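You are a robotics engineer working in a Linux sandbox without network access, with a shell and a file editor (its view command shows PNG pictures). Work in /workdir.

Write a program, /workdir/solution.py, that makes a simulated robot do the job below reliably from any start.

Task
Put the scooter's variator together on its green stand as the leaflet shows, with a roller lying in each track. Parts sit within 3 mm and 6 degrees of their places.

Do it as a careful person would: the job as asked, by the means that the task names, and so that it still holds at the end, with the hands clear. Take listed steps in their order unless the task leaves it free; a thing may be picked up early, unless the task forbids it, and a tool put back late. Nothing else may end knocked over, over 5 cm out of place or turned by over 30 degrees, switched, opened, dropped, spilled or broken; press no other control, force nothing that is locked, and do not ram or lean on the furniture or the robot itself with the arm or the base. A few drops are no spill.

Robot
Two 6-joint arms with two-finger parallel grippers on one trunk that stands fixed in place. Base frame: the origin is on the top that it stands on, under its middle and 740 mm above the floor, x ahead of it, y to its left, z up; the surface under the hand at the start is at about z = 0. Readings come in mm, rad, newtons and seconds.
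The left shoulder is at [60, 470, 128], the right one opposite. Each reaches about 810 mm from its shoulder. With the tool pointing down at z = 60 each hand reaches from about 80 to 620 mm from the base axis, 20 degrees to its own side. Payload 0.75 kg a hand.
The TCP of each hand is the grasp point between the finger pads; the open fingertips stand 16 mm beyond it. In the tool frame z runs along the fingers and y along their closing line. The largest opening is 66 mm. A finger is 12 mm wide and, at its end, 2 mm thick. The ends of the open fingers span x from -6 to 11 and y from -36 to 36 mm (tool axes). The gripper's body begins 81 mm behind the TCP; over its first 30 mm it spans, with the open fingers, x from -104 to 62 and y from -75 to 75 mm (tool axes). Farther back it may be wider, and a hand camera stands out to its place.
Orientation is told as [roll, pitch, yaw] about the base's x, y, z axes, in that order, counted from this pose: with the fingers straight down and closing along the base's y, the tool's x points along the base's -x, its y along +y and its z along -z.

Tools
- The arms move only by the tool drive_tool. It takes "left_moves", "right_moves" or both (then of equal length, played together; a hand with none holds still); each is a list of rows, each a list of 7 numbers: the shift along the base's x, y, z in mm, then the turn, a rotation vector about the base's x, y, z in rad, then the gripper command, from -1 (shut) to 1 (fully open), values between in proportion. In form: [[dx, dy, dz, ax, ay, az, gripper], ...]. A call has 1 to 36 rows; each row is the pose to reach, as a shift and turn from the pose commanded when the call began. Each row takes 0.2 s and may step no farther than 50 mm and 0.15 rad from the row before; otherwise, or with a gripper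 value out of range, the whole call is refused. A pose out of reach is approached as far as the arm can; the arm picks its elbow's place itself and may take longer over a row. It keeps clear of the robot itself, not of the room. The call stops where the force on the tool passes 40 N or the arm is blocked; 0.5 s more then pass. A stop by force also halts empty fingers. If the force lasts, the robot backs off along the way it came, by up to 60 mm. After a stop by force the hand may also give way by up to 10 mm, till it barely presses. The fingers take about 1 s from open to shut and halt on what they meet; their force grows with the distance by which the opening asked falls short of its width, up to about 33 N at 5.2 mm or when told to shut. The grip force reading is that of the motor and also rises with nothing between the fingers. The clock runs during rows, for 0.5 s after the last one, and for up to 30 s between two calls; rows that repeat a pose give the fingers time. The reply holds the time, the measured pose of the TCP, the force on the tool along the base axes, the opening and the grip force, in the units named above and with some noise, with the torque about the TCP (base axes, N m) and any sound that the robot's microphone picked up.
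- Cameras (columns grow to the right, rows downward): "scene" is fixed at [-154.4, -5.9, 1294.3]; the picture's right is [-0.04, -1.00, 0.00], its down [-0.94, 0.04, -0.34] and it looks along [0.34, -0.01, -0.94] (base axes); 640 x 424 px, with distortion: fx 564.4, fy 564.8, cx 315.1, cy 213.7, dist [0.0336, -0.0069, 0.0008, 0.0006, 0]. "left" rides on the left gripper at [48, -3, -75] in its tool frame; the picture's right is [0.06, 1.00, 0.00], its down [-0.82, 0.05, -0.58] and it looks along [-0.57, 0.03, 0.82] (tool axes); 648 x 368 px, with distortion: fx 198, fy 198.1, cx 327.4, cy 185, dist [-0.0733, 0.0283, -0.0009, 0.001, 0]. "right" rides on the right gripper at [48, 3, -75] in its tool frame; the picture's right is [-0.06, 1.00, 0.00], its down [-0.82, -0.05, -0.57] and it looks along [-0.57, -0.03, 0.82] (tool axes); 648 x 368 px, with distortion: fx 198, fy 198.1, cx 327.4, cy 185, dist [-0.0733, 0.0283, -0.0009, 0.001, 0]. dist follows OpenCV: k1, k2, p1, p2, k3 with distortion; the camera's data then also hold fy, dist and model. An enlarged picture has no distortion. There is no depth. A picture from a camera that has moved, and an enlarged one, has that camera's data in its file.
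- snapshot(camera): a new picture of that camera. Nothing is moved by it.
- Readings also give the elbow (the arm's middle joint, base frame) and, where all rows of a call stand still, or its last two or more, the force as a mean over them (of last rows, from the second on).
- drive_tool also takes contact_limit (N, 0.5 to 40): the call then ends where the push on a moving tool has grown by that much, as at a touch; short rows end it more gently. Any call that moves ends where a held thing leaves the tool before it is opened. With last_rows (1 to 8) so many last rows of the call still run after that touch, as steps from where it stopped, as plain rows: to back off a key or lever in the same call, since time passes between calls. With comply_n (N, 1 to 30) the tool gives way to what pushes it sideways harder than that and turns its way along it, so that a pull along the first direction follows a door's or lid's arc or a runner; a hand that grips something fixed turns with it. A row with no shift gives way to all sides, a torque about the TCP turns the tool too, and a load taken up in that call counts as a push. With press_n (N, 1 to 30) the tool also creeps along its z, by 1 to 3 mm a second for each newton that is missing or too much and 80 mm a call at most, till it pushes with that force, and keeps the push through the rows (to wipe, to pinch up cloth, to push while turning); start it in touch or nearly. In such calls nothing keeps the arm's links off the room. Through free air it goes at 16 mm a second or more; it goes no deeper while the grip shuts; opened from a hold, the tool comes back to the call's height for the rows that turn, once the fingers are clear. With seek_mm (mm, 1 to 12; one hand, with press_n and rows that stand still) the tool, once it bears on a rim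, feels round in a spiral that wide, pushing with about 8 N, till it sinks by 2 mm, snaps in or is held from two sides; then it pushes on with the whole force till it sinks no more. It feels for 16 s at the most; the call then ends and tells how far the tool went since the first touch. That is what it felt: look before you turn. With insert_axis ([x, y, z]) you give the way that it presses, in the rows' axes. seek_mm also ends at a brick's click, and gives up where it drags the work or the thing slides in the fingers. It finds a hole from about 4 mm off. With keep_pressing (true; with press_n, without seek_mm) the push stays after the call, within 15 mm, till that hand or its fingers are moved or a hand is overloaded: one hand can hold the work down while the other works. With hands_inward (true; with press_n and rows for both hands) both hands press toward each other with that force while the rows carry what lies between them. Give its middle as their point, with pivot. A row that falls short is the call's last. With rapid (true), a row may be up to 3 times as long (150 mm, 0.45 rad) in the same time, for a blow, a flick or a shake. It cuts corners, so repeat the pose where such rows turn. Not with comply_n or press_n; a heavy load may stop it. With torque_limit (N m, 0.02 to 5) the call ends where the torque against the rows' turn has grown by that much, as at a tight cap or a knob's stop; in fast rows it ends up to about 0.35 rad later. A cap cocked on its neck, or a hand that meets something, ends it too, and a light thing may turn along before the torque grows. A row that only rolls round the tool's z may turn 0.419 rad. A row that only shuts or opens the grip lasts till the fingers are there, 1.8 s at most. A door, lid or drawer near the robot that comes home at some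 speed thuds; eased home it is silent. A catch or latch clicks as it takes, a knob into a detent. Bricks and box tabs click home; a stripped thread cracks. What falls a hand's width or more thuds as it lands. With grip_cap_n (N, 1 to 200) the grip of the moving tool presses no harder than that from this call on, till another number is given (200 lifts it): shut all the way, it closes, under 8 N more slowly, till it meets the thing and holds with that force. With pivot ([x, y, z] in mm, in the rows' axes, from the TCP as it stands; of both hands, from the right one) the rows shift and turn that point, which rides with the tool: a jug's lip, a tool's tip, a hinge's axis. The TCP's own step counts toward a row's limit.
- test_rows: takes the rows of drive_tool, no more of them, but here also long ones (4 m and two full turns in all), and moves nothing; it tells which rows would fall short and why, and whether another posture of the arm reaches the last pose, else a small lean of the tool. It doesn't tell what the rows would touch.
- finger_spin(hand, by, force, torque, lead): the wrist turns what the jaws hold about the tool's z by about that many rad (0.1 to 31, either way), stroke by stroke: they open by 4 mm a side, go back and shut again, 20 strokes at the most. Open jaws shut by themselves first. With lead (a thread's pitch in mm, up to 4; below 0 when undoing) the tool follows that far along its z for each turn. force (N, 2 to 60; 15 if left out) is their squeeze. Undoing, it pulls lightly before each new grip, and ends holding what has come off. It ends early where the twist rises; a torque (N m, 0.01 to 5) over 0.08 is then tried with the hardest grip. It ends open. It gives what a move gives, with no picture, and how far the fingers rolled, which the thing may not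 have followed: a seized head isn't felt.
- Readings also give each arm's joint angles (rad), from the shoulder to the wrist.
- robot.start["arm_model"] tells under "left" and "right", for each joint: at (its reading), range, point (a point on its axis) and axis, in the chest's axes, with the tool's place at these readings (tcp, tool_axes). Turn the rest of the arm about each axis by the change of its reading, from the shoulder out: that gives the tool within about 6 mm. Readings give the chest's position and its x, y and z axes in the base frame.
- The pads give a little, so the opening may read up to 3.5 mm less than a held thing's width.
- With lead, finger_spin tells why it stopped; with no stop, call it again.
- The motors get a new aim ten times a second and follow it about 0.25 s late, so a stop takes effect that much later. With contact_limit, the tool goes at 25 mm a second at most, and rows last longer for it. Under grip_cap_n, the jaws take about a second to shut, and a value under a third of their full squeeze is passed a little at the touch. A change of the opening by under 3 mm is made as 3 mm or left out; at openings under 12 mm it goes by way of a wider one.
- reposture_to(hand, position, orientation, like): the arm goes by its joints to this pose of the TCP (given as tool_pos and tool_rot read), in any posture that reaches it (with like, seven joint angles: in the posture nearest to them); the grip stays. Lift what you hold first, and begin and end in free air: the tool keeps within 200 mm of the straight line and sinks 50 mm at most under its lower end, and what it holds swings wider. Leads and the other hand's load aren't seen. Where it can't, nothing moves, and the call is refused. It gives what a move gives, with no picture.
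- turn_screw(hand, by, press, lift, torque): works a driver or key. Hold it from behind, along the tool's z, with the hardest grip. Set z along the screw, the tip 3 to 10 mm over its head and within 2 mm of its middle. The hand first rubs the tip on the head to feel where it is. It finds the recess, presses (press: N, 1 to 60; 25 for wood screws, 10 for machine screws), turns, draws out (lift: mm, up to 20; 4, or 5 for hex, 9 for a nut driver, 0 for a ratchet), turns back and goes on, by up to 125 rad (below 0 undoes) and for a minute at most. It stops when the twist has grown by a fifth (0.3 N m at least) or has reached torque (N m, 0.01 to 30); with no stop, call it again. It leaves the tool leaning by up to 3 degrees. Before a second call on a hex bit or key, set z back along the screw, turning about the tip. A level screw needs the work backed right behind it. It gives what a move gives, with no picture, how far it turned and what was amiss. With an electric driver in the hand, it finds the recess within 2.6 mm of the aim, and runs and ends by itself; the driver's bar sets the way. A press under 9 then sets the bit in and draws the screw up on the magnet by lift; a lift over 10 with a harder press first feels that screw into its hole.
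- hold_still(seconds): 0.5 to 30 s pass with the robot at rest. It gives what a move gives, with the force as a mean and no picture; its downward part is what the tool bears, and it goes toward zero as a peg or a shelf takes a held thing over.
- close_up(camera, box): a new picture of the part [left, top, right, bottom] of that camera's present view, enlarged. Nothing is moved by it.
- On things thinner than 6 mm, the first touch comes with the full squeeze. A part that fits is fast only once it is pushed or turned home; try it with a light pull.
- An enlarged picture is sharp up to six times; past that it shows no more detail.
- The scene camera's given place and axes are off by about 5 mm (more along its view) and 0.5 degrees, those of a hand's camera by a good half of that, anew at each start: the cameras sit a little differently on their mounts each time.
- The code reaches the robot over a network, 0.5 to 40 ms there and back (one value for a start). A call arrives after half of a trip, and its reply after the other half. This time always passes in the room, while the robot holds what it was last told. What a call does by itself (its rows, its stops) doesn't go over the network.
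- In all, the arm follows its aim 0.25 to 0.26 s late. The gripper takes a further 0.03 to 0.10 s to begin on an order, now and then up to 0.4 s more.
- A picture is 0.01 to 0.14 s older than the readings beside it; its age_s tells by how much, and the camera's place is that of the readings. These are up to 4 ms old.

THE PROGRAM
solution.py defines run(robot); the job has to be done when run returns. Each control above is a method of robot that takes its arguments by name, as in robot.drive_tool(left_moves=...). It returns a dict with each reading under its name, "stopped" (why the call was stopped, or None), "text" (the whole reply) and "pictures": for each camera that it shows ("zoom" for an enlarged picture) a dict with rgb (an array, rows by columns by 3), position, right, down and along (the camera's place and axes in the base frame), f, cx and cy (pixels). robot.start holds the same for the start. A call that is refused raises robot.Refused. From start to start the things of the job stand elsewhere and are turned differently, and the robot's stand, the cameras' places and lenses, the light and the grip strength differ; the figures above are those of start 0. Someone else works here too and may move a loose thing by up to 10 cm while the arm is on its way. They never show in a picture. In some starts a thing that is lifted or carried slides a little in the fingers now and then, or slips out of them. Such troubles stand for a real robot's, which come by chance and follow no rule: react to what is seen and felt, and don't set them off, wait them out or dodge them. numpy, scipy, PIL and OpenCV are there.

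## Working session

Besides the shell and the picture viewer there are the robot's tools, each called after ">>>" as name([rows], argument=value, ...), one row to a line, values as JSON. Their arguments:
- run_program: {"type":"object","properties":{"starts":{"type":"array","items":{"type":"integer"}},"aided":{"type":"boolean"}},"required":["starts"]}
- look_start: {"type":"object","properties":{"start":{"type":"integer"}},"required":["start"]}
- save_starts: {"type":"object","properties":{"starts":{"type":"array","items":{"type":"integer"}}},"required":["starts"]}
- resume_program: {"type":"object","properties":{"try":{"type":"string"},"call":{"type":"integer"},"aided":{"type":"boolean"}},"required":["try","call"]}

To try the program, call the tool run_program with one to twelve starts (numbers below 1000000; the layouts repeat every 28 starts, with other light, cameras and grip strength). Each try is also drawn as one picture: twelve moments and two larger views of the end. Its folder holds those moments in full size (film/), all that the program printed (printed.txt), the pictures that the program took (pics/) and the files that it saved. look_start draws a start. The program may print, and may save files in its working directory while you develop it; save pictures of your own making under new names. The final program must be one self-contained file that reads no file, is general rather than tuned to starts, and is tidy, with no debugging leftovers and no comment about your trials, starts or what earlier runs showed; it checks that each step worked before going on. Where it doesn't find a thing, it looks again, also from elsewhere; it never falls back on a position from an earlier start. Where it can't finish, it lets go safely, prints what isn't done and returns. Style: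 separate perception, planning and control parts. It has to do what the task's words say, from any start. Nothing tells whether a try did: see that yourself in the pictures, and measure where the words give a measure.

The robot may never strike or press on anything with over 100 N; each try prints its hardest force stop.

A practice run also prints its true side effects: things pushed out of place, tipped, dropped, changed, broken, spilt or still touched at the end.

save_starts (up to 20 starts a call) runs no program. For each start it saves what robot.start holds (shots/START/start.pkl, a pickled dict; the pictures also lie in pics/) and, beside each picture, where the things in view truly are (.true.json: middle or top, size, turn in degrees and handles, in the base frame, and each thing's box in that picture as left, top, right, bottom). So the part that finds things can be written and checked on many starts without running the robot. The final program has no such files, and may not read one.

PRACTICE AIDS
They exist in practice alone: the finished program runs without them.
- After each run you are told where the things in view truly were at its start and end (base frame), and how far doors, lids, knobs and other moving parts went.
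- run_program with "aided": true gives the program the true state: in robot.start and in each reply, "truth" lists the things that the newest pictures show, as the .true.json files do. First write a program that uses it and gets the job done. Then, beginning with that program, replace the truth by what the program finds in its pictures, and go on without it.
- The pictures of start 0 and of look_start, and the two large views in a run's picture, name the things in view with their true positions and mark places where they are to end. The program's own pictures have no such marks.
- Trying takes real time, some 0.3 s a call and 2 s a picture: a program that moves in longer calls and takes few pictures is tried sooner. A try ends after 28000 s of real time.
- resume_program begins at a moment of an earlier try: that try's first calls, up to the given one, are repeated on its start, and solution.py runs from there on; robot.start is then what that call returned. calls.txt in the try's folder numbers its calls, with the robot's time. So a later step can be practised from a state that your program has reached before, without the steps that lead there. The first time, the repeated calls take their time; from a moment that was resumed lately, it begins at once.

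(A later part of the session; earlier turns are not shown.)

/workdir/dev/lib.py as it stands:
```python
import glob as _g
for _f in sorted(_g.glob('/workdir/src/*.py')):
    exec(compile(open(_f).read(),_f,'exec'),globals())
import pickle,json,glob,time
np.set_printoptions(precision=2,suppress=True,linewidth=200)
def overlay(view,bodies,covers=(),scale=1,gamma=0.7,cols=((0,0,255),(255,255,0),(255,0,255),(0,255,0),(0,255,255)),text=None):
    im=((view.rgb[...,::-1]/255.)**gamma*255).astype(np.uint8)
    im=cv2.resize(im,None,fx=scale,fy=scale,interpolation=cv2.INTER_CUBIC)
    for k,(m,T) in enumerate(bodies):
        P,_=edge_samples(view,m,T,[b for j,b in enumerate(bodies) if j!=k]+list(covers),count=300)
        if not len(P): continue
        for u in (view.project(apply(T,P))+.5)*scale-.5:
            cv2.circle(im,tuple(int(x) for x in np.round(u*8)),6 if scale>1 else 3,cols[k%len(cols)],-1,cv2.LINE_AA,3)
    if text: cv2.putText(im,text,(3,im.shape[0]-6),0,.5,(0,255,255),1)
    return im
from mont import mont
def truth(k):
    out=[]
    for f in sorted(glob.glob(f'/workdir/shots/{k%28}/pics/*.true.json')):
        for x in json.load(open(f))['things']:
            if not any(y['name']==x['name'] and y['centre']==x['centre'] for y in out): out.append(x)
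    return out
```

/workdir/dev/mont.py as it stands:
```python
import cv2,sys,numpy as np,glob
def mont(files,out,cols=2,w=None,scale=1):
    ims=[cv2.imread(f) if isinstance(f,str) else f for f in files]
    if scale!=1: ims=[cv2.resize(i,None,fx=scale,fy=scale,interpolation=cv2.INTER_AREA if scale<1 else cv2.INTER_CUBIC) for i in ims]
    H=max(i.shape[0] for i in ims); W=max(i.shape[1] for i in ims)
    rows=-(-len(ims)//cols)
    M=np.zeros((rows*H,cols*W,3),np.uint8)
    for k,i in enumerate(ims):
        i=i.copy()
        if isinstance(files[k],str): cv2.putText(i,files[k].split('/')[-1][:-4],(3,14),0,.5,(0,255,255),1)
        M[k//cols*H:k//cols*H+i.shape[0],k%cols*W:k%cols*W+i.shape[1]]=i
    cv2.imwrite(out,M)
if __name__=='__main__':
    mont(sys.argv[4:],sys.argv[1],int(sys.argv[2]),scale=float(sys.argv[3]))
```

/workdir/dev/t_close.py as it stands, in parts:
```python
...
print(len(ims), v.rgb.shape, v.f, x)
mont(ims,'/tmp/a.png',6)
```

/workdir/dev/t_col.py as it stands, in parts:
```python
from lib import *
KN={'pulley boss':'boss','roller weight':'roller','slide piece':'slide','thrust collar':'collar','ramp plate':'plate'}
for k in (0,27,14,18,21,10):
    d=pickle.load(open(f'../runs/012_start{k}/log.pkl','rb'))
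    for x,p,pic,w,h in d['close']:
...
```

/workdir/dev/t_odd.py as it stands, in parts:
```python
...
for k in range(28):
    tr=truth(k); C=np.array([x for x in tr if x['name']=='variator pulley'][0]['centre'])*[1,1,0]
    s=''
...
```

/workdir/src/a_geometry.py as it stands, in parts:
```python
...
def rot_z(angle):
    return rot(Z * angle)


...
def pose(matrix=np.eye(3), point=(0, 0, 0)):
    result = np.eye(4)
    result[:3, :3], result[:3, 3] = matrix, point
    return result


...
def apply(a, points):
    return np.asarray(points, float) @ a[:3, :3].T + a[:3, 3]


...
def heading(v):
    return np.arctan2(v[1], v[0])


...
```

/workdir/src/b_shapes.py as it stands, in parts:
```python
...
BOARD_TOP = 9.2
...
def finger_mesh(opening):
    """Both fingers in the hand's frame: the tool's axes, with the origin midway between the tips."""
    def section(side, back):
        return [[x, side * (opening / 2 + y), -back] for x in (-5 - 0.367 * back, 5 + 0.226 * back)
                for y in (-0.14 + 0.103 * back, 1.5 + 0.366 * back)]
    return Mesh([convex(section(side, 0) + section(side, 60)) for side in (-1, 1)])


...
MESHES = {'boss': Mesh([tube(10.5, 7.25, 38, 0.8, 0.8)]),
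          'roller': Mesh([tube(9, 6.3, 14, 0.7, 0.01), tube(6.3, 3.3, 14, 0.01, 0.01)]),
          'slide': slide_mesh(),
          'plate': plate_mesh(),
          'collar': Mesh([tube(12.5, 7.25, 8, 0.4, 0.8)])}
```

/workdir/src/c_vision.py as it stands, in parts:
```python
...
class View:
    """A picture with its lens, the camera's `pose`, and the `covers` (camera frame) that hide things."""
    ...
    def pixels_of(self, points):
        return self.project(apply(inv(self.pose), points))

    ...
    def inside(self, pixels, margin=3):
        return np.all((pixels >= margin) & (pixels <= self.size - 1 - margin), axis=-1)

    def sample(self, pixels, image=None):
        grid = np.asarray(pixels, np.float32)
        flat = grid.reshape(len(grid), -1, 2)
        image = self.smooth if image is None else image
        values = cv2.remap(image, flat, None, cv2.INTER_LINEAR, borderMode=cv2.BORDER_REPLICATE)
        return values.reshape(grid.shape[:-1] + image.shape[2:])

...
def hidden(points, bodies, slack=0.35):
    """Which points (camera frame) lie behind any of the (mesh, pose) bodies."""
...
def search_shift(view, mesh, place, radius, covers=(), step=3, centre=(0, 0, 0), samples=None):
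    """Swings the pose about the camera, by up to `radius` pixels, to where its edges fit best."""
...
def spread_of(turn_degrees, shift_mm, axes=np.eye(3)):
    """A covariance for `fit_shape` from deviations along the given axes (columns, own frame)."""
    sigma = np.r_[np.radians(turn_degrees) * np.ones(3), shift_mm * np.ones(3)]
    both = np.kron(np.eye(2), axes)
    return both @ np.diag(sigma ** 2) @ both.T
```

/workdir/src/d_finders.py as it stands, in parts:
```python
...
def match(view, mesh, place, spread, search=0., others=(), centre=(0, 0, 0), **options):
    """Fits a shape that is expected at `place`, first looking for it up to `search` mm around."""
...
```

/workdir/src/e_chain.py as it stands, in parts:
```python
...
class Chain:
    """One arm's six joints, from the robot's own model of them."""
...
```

```bash
cd /workdir; cat >> src/b_shapes.py <<'E'
NEEDED = {'plate': 1, 'roller': 6, 'collar': 1, 'slide': 3, 'boss': 1}
REACHES = {'plate': 43, 'roller': 11, 'collar': 13, 'slide': 9, 'boss': 12}

# How each part can lie: its turn, the height of its origin, and the range of yaws that look different.
ON_SIDE = rot(Y * np.pi / 2)
RESTS = {'boss': [(np.eye(3), 19, 1), (ON_SIDE, 10.5, 180)],
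         'roller': [(np.eye(3), 7, 1), (ON_SIDE, 9, 180)],
         'collar': [(np.eye(3), 4, 1), (ON_SIDE, 12.5, 180)],
         'plate': [(np.eye(3), 7.8, 120)],
         'slide': [(np.eye(3), 7.4, 360), (rot(X * np.pi), 7.4, 360), (ON_SIDE, 6.05, 360), (ON_SIDE.T, 6.05, 360),
                   (rot(X * np.pi / 2), 5.55, 360), (rot(-X * np.pi / 2), 5.55, 360)]}

Part = namedtuple('Part', 'kind pose score')


def on_board(points, margin=0.):
    x, y = np.moveaxis(np.asarray(points)[..., :2], -1, 0)
    return (np.abs(x - 15) < 135 + margin) & (np.abs(y) < 310 + margin)


def floors_near(point, margin):
    """The heights of the surfaces that lie within `margin` of a point."""
    return [height for height, there in ((0., not on_board(point, -margin)), (BOARD_TOP, on_board(point, margin)))
            if there]
E
cat >> src/d_finders.py <<'E'


def likeness(kind, colours):
    """How much each colour stands out in the way that this kind of part does."""
    red, green, blue = np.moveaxis(np.log(colours + np.float32(8)), -1, 0)
    if kind in ('slide', 'plate'):
        return -(red + green) / 2
    return {'roller': red - green, 'collar': green - blue, 'boss': 1.5 * blue - 0.5 * red}[kind]


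def find_spots(view, kind, middle, radius, least=0.12):
    """Places round a point where a small patch has the colour of this kind of part, the clearest first."""
    cell, length, blur, height = {'plate': (4, 29, 4, 20), 'boss': (1, 51, 4, 30)}.get(kind, (1, 35, 3, 14))
    steps = np.arange(-radius, radius + 1, cell)
    grid = np.stack(np.meshgrid(middle[0] + steps, middle[1] + steps, [height], indexing='ij'), -1)[:, :, 0]
    pixels = view.pixels_of(grid)
    colours = cv2.GaussianBlur(view.rgb.astype(np.float32), (0, 0), 0.7)
    value = likeness(kind, view.sample(pixels, colours))
    background = np.full_like(value, -np.inf)
    for angle in np.arange(12) * np.pi / 12:
        ends = [np.round(length // 2 * (1 + s * np.array([np.cos(angle), np.sin(angle)]))).astype(int) for s in (-1, 1)]
        line = cv2.line(np.zeros((length, length), np.uint8), *(end.tolist() for end in ends), 1)
        background = np.maximum(background, cv2.morphologyEx(value, cv2.MORPH_OPEN, line))
    response = cv2.GaussianBlur((value - background) * view.inside(pixels), (0, 0), blur)
    peaks = (response >= cv2.dilate(response, np.ones((21, 21), np.uint8))) & (response > least)
    spots = grid[peaks][np.argsort(-response[peaks])]
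    return spots[~hidden(apply(inv(view.pose), spots), view.covers)]


def colour_contrast(view, kind, place):
    """How much more the part's colour shows on its shape than just round it."""
    mesh, scale = MESHES[kind], view.f[0] / np.linalg.norm(place[:3, 3] - view.pose[:3, 3])
    mask = np.zeros(view.rgb.shape[:2], np.uint8)
    for corners in np.round(view.pixels_of(apply(place, mesh.vertices))).astype(np.int32)[mesh.faces]:
        cv2.fillConvexPoly(mask, corners, 1)
    inner, outer = (cv2.dilate(mask, np.ones((int(2 * mm * scale) | 1,) * 2, np.uint8)) for mm in (0.7, 4))
    on, off = likeness(kind, view.rgb[mask > 0]), likeness(kind, view.rgb[outer > inner])
    if not len(on) or not len(off):
        return 0.
    return float(np.percentile(on, {'boss': 90, 'roller': 70}.get(kind, 50)) - np.median(off))


def evidence(fit):
    return (fit.score - 0.3) * np.sqrt(fit.count)


def recognise(view, kind, spot, search=14., others=(), floors=None):
    """The part of this kind that rests near a spot, or None."""
    mesh, to_camera, eye = MESHES[kind], inv(view.pose), view.pose[:3, 3]
    covers = view.covers + [(shape, to_camera @ at) for shape, at in others]
    radius = search * view.f[0] / np.linalg.norm(spot - eye)

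    def at_height(point, height):
        return eye + (point - eye) * (height - eye[2]) / (point[2] - eye[2])

    def refine(place, tilt, sink):
        return match(view, mesh, place, spread_of([tilt, tilt, 15], [8, 8, sink], place[:3, :3].T), others=others)
    guesses = []
    for matrix, lift, span in RESTS[kind]:
        for floor in floors or floors_near(spot, 25):
            for yaw in np.radians(np.arange(0, span, 10 if kind == 'plate' else 20)):
                place = pose(rot_z(yaw) @ matrix, at_height(spot, floor + lift))
                found, quality = search_shift(view, mesh, to_camera @ place, radius, covers)
                place[:3, 3] = at_height((view.pose @ found)[:3, 3], floor + lift)
                if floors or floor in floors_near(place[:3, 3], 6):
                    guesses.append((quality, place))
    guesses.sort(key=lambda guess: -guess[0])
    fits = [refine(place, 1, 0.5) for _, place in guesses[:24 if kind == 'slide' else 5]]
    if not fits:
        return None
    best = max(fits, key=evidence)
    leaning = refine(best.pose, 8, 1.5)
    best = leaning if leaning.score > best.score + 0.06 else best
    if best.score < 0.0 or colour_contrast(view, kind, best.pose) < -10.2:
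        return None
    return Part(kind, best.pose, best.score)
E
cd dev; cat > t_rec.py <<'E'
from lib import *
KN={'pulley boss':'boss','roller weight':'roller','slide piece':'slide','thrust collar':'collar','ramp plate':'plate'}
ims=[]
import sys
for k in map(int,sys.argv[1:]):
    d=pickle.load(open(f'../runs/012_start{k}/log.pkl','rb'))
    for x,p,pic,w,h in d['close']:
        v=View(pic); kind=KN[x['name']]; v.covers=[(finger_mesh(w),h)]
        t=time.time(); r=recognise(v,kind,p+np.r_[np.random.randn(2)*3,0]); t=time.time()-t
        if r is None: print(k,kind,'none'); continue
        print(k,kind,'sc %.2f col %.2f'%(r.score,colour_contrast(v,kind,r.pose)),r.pose[:3,3]-p,'z',r.pose[:3,2],'yaw %.0f/%.0f'%(np.degrees(heading(r.pose[:,0])),x['yaw']),'t %.1f'%t)
        im=overlay(v,[(MESHES[kind],inv(v.pose)@r.pose)])
        u=v.pixels_of(r.pose[:3,3]).astype(int); s=180 if kind=='plate' else 110
        im=cv2.getRectSubPix(im,(2*s,2*s),tuple(map(float,u))); im=cv2.resize(im,(260,260))
        cv2.putText(im,f"{k} {kind} {r.score:.2f}",(3,14),0,.5,(0,255,255),1); ims.append(im)
mont(ims,'/tmp/a.png',6)
E
OMP_NUM_THREADS=1 python t_rec.py 0 27 14
```

```text
0 boss sc 0.83 col 0.50 [-0.82  0.29  0.91] z [0. 0. 1.] yaw 1/-115 t 0.1
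0 plate sc 0.78 col 0.34 [-0.97  0.28 -4.61] z [0. 0. 1.] yaw -0/-90 t 0.2
0 roller sc 0.59 col 0.01 [-16.42  -0.49   1.19] z [ 0.    0.99 -0.12] yaw -95/-84 t 0.1
0 slide sc 0.86 col 0.86 [ 0.69 -1.31 -0.34] z [-0.01 -0.    1.  ] yaw -132/-132 t 0.4
0 slide sc 0.84 col 0.65 [ 1.   -2.26 -0.02] z [-0.01  0.    1.  ] yaw 158/158 t 0.5
0 slide sc 0.87 col 0.76 [ 1.26 -1.69  0.24] z [-0.01  0.01  1.  ] yaw -14/-14 t 0.5
27 boss sc 0.70 col 1.08 [-1.83  1.87  0.03] z [1.   0.02 0.  ] yaw 76/91 t 0.1
27 slide sc 0.81 col 0.67 [-1.87 -1.23 -0.54] z [-0.01  0.    1.  ] yaw 33/33 t 0.5
27 plate sc 0.80 col 0.42 [-2.5   0.09 -5.91] z [-0. -0.  1.] yaw -0/-90 t 0.1
27 collar sc 0.77 col 0.68 [-0.13 -0.76  0.69] z [-0. -0.  1.] yaw 3/138 t 0.1
27 roller sc 0.70 col 0.44 [ 2.49  3.33 -0.29] z [ 0.01 -0.    1.  ] yaw 1/-111 t 0.1
27 slide sc 0.88 col 0.71 [ 5.06  0.57 -1.9 ] z [-0.01  0.01  1.  ] yaw 84/84 t 0.3
27 slide sc 0.70 col 0.39 [ 1.46 -0.54 -0.14] z [ 1.   -0.02  0.02] yaw -176/79 t 0.3
14 boss sc 0.76 col 1.30 [-0.03  0.49  0.77] z [-0.    0.01  1.  ] yaw -2/58 t 0.1
14 slide sc 0.88 col 0.86 [ 0.39 -0.09 -1.04] z [-0.01 -0.    1.  ] yaw -38/-38 t 0.3
14 plate sc 0.77 col 0.35 [-0.82  0.56 -4.85] z [0. 0. 1.] yaw -0/-90 t 0.1
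14 collar sc 0.76 col 0.71 [-0.86  0.5   0.35] z [0. 0. 1.] yaw -2/52 t 0.1
14 roller sc 0.72 col 0.87 [ 2.43  1.05 -1.3 ] z [-0.92  0.4  -0.04] yaw -24/-114 t 0.1
14 roller sc 0.65 col 0.63 [ 1.06  2.2  -0.14] z [0.04 1.   0.01] yaw 82/178 t 0.1
14 roller sc 0.58 col 0.86 [ 1.54 -0.08 -1.05] z [1.   0.01 0.04] yaw -1/-90 t 0.1
14 roller sc 0.73 col 0.88 [ 1.83  0.19 -1.21] z [-0.55  0.83 -0.04] yaw -53/34 t 0.1
14 slide sc 0.85 col 0.76 [ 2.56 -1.36 -0.8 ] z [-0.01 -0.    1.  ] yaw -119/-120 t 0.3
14 slide sc 0.67 col 0.45 [ 2.24 -1.52 -1.04] z [ 0.99 -0.17 -0.03] yaw -100/-100 t 0.5
```

View /tmp/a.png

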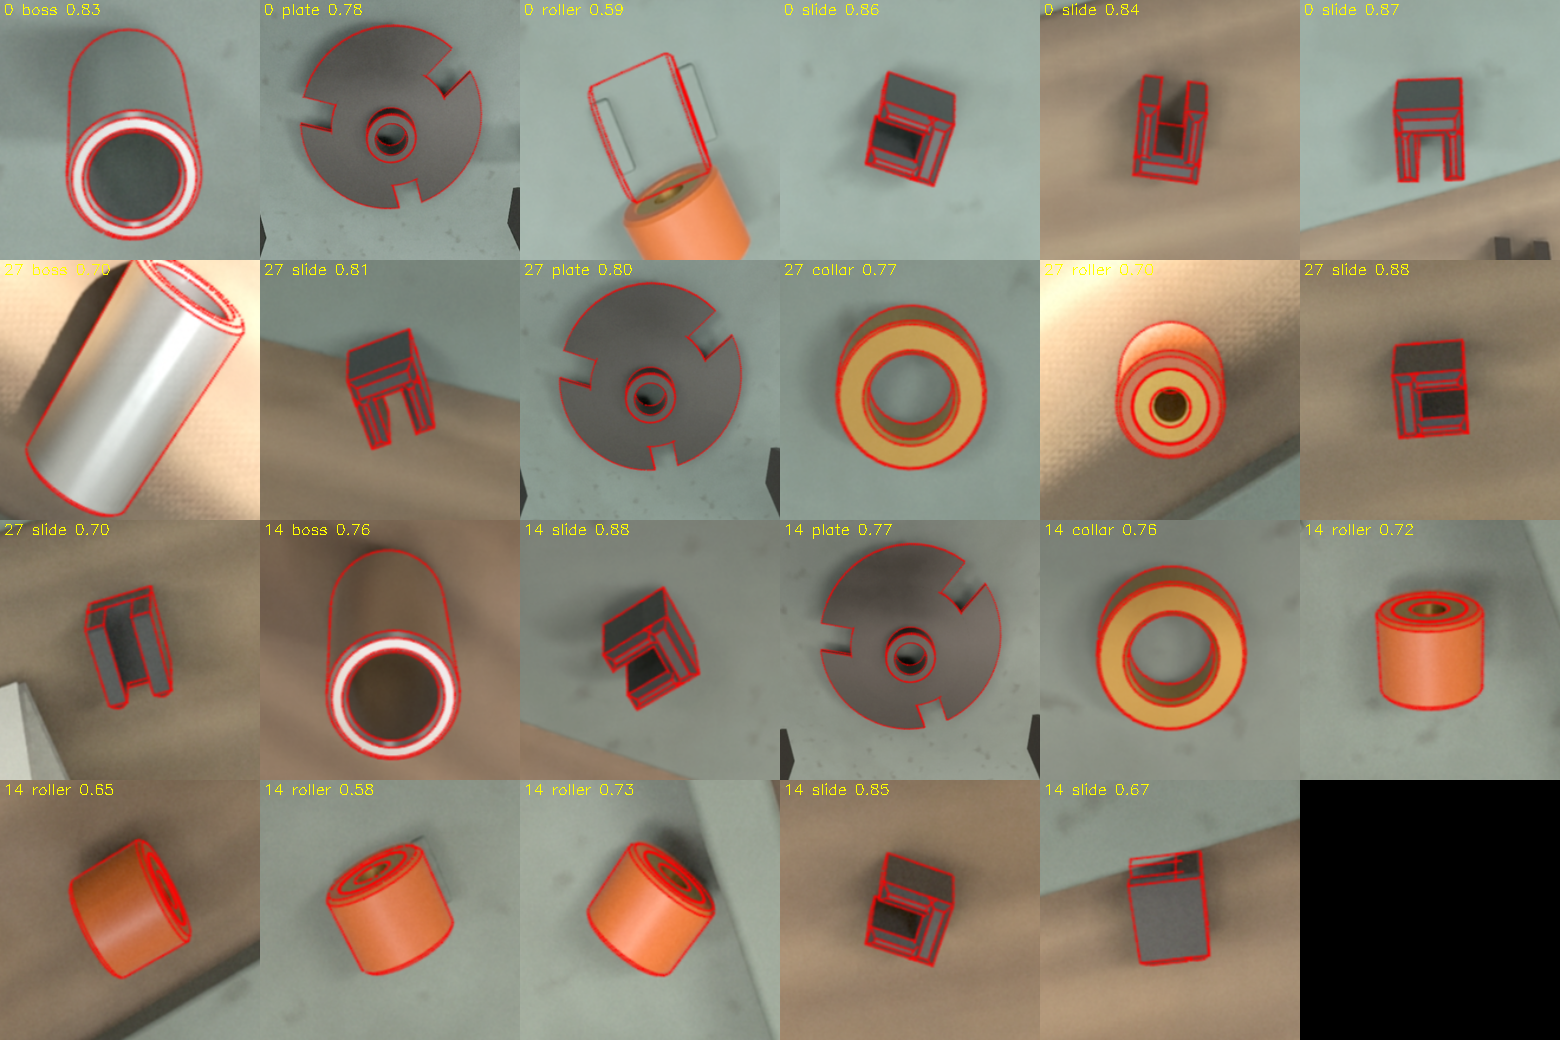

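```bash
cd /workdir/dev; cat > t_spots.py <<'E'
from lib import *
KN={'pulley boss':'boss','roller weight':'roller','slide piece':'slide','thrust collar':'collar','ramp plate':'plate'}
import sys
ims=[]
for k in map(int,sys.argv[1:]):
    d=pickle.load(open(f'../runs/012_start{k}/log.pkl','rb')); C=d['C']
    tr=[(KN[x['name']],np.array(x['centre'])-C) for x in truth(k) if x['name'] in KN]
    seen={i:[] for i in range(len(tr))}; false={kk:[] for kk in NEEDED}
    t=time.time()
    for (pic,w,h),y in zip(d['survey'],(-30,-200,-370,130,290)):
        v=View(pic); v.covers=[(finger_mesh(w),h)]; mid=apply(d['base'],[280,y,0])
        im=v.rgb[...,::-1].copy()
        for kind in NEEDED:
            sp=find_spots(v,kind,mid,280)
            sp=[s for s in sp if s[0]<200 and s[0]>-C[0]+20 and abs(s[1]+C[1])<400 and not(abs(s[0])<78 and abs(s[1])<83) and np.linalg.norm((s-d['base'][:3,3])[:2])>50]
            for r,s in enumerate(sp):
                u=v.pixels_of(s); dd=[np.linalg.norm(v.pixels_of(p+[0,0,15*(kk=='boss')])-u) for kk,p in tr]; i=int(np.argmin(dd))
                if dd[i]<16 and tr[i][0]==kind: seen[i].append(r)
                elif dd[i]>(16 if tr[i][0]!='plate' else 60): 
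                    false[kind].append(r); cv2.putText(im,kind[0]+str(r),tuple(u.astype(int)),0,.5,(0,255,255),1)
        ims.append(im)
    print(k,[(tr[i][0],s) for i,s in seen.items()],'\n   false',{a:len(b) for a,b in false.items()},time.time()-t)
mont(ims[:15],'/tmp/a.png',3,scale=0.85)
E
OMP_NUM_THREADS=1 python t_spots.py 27 18 10 0 14 21
```

```text
27 [('boss', []), ('roller', [3, 1, 1]), ('roller', [2, 2]), ('roller', [0, 0, 0]), ('roller', [4, 0]), ('roller', [1, 3]), ('roller', [7, 4, 2]), ('slide', [1, 2]), ('slide', [0]), ('slide', [2]), ('plate', [0]), ('collar', [2, 3, 1, 2, 3, 4])] 
   false {'plate': 1, 'roller': 0, 'collar': 0, 'slide': 4, 'boss': 7} 1.2717437744140625
18 [('boss', [0, 0]), ('roller', [2, 0, 1]), ('roller', [1, 0]), ('roller', [1, 0]), ('roller', [4, 2, 4]), ('roller', [0, 3]), ('roller', [3, 2, 0]), ('slide', [3, 1]), ('slide', [0]), ('slide', [2, 0]), ('plate', []), ('collar', [0, 1])] 
   false {'plate': 3, 'roller': 0, 'collar': 0, 'slide': 4, 'boss': 2} 1.256627082824707
10 [('boss', [1, 3]), ('roller', [1, 1, 1]), ('roller', [3, 0, 4]), ('roller', [2, 3, 1]), ('roller', [2, 0]), ('roller', [4, 2]), ('roller', [0, 0, 0]), ('slide', [2, 1]), ('slide', [3, 3, 0]), ('slide', [1, 2, 1]), ('plate', [0]), ('collar', [1, 3, 0, 1])] 
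   false {'plate': 1, 'roller': 0, 'collar': 0, 'slide': 9, 'boss': 4} 1.2830164432525635
0 [('boss', [0]), ('roller', [3]), ('roller', [4, 1, 3]), ('roller', [2, 0, 0]), ('roller', [0, 1, 1]), ('roller', [0]), ('roller', [1, 2, 2]), ('slide', [0, 1]), ('slide', [0]), ('slide', [2]), ('plate', [0]), ('collar', [1, 2])] 
   false {'plate': 0, 'roller': 0, 'collar': 0, 'slide': 4, 'boss': 1} 1.22902250289917
14 [('boss', [1]), ('roller', [3, 0, 3]), ('roller', [4]), ('roller', [1, 1, 1]), ('roller', [4, 5, 2]), ('roller', [0, 2]), ('roller', [2, 0, 0]), ('slide', [0]), ('slide', [0]), ('slide', [0]), ('plate', [0]), ('collar', [0, 1, 0, 1])] 
   false {'plate': 1, 'roller': 1, 'collar': 0, 'slide': 3, 'boss': 3} 1.285597324371338
21 [('boss', [0, 0, 0]), ('roller', [2, 0]), ('roller', [3, 3, 3]), ('roller', [2, 2, 0]), ('roller', [1]), ('roller', [1, 0, 1]), ('roller', [0, 0, 1]), ('slide', [0, 0]), ('slide', [0, 0]), ('slide', [0, 1, 1]), ('plate', [0]), ('collar', [0, 2])] 
   false {'plate': 2, 'roller': 0, 'collar': 0, 'slide': 8, 'boss': 3} 1.2213194370269775
```

View /tmp/a.png

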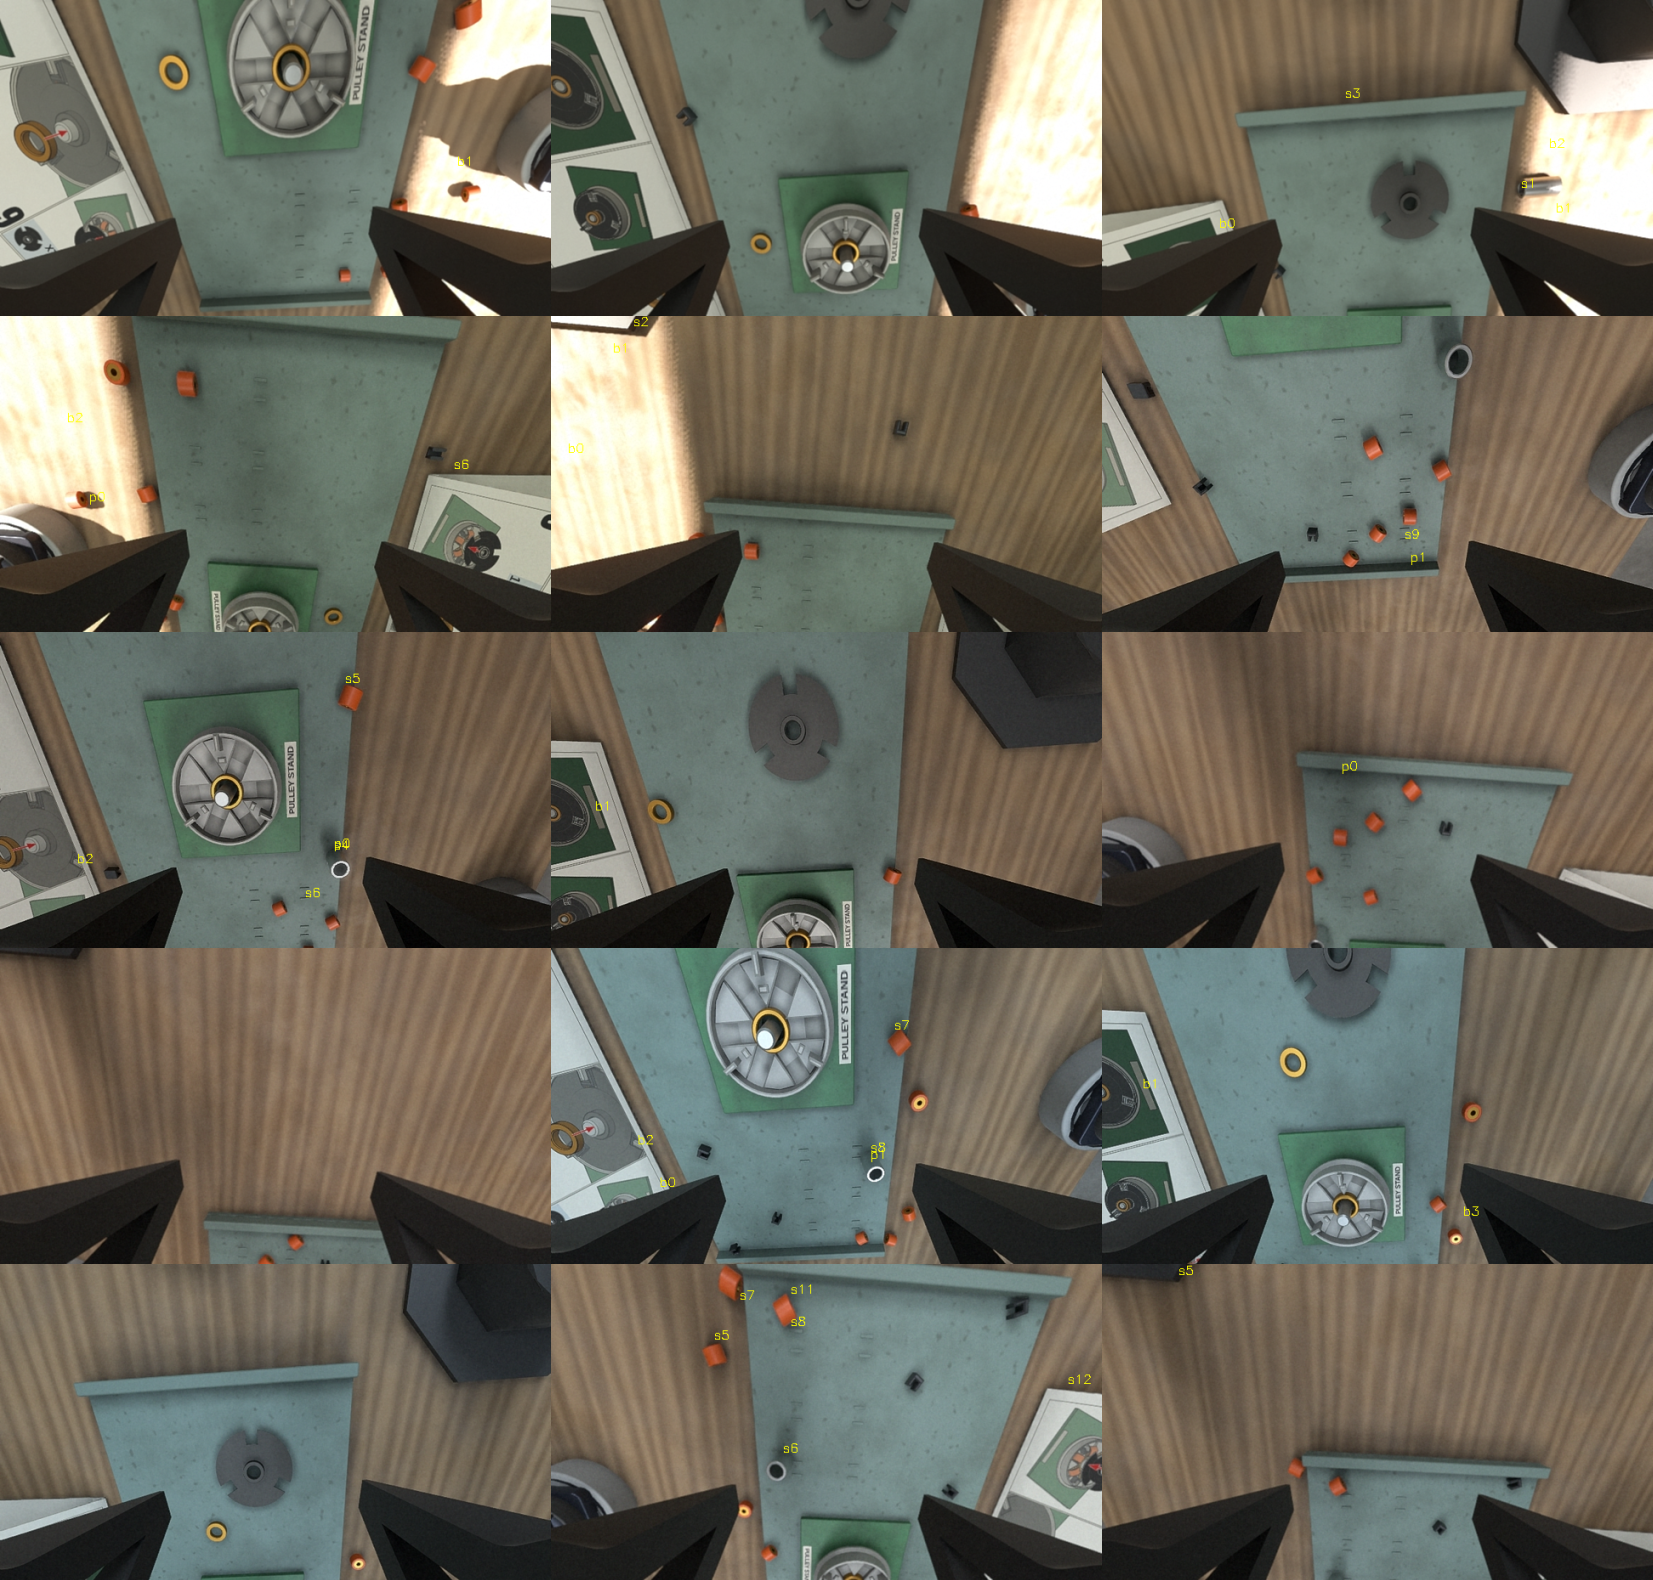

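```bash
cd /workdir/dev; cat > t_top.py <<'E'
from lib import *
d=pickle.load(open('../runs/012_start27/log.pkl','rb'))
ch=Chain(d['start'],'right'); print(ch.limits, ch.points, ch.wrist)
ims=[]
for k,i in ((27,3),(18,0),(0,3)):
    d=pickle.load(open(f'../runs/012_start{k}/log.pkl','rb'))
    v=View(d['survey'][i][0]); s=1.6
    xs=np.arange(200,-200,-1/s); ys=np.arange(340,40,-1/s)
    g=np.stack(np.meshgrid(xs,ys,[10],indexing='ij'),-1)[:,:,0]
    im=v.sample(v.pixels_of(g),v.rgb)[...,::-1].copy()
    im=((im/255.)**.7*255).astype(np.uint8)
    for x in range(-200,200,50): cv2.putText(im,str(x),(0,int((200-x)*s)),0,.4,(0,255,255)); cv2.line(im,(0,int((200-x)*s)),(1000,int((200-x)*s)),(0,160,160))
    for y in range(50,340,50): cv2.putText(im,str(y),(int((340-y)*s),10),0,.4,(0,255,255)); cv2.line(im,(int((340-y)*s),0),(int((340-y)*s),1000),(0,160,160))
    ims.append(im)
mont(ims,'/tmp/a.png',3)
for k in range(28):
    tr=truth(k); C=np.array([x for x in tr if x['name']=='variator pulley'][0]['centre'])*[1,1,0]
    P=np.array([x['centre'] for x in tr if x['name'] in('pulley boss','roller weight','slide piece','thrust collar')])
    lf=[x for x in tr if x['name']=='leaflet'][0]
    i=np.argmax(P[:,0]); j=np.argmin(np.hypot(P[:,0],P[:,1]))
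    print(k,len(P),(P[i]-C)[:2],'leaflet',(np.array(lf['centre'])-C)[:2],lf['yaw'],'mast',P[j], end=' || ' if k%2==0 else '\n')
print([x for x in tr if x['name']=='ramp plate'])
E
python t_top.py
```

```text
[[-3.05  3.05]
 [-1.82  1.22]
 [ 0.03  3.11]
 [-3.05  3.05]
 [-1.83  2.2 ]
 [-3.05  3.05]] [[  60.  -469.9   80. ]
 [  60.  -469.9  128. ]
 [ 161.1 -335.8  383.7]
 [ 280.1 -178.   413.7]
 [ 339.7  -99.   428.8]
 [ 338.1 -101.   324. ]] [  -0.16    0.02 -199.76    1.  ]
0 11 [173. 224.] leaflet [294. -34.] -92.0 mast [125. -47.   9.] || 1 11 [139. 105.] leaflet [278.  -6.] -91.0 mast [  51. -103.    9.]
2 11 [138. 178.] leaflet [291.  26.] -91.0 mast [71. 18.  9.] || 3 11 [130. 264.] leaflet [294.  38.] -88.0 mast [ 149. -111.   19.]
4 11 [133. 244.] leaflet [280. -27.] -89.0 mast [158.   5.   9.] || 5 11 [104. -82.] leaflet [296.  -4.] -87.0 mast [164.  17.   9.]
6 11 [142. 318.] leaflet [283.  47.] -86.0 mast [119.  12.   9.] || 7 11 [ 125. -132.] leaflet [275.  33.] -87.0 mast [ 186. -102.    7.]
8 11 [143. 166.] leaflet [278. -48.] -89.0 mast [ 75. -36.   9.] || 9 11 [163. 147.] leaflet [294.  -1.] -87.0 mast [170.  17.   9.]Traceback (most recent call last):
  File "/workdir/dev/t_top.py", line 19, in <module>
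    lf=[x for x in tr if x['name']=='leaflet'][0]
       ~~~~~~~~~~~~~~~~~~~~~~~~~~~~~~~~~~~~~~~^^^
IndexError: list index out of range
```

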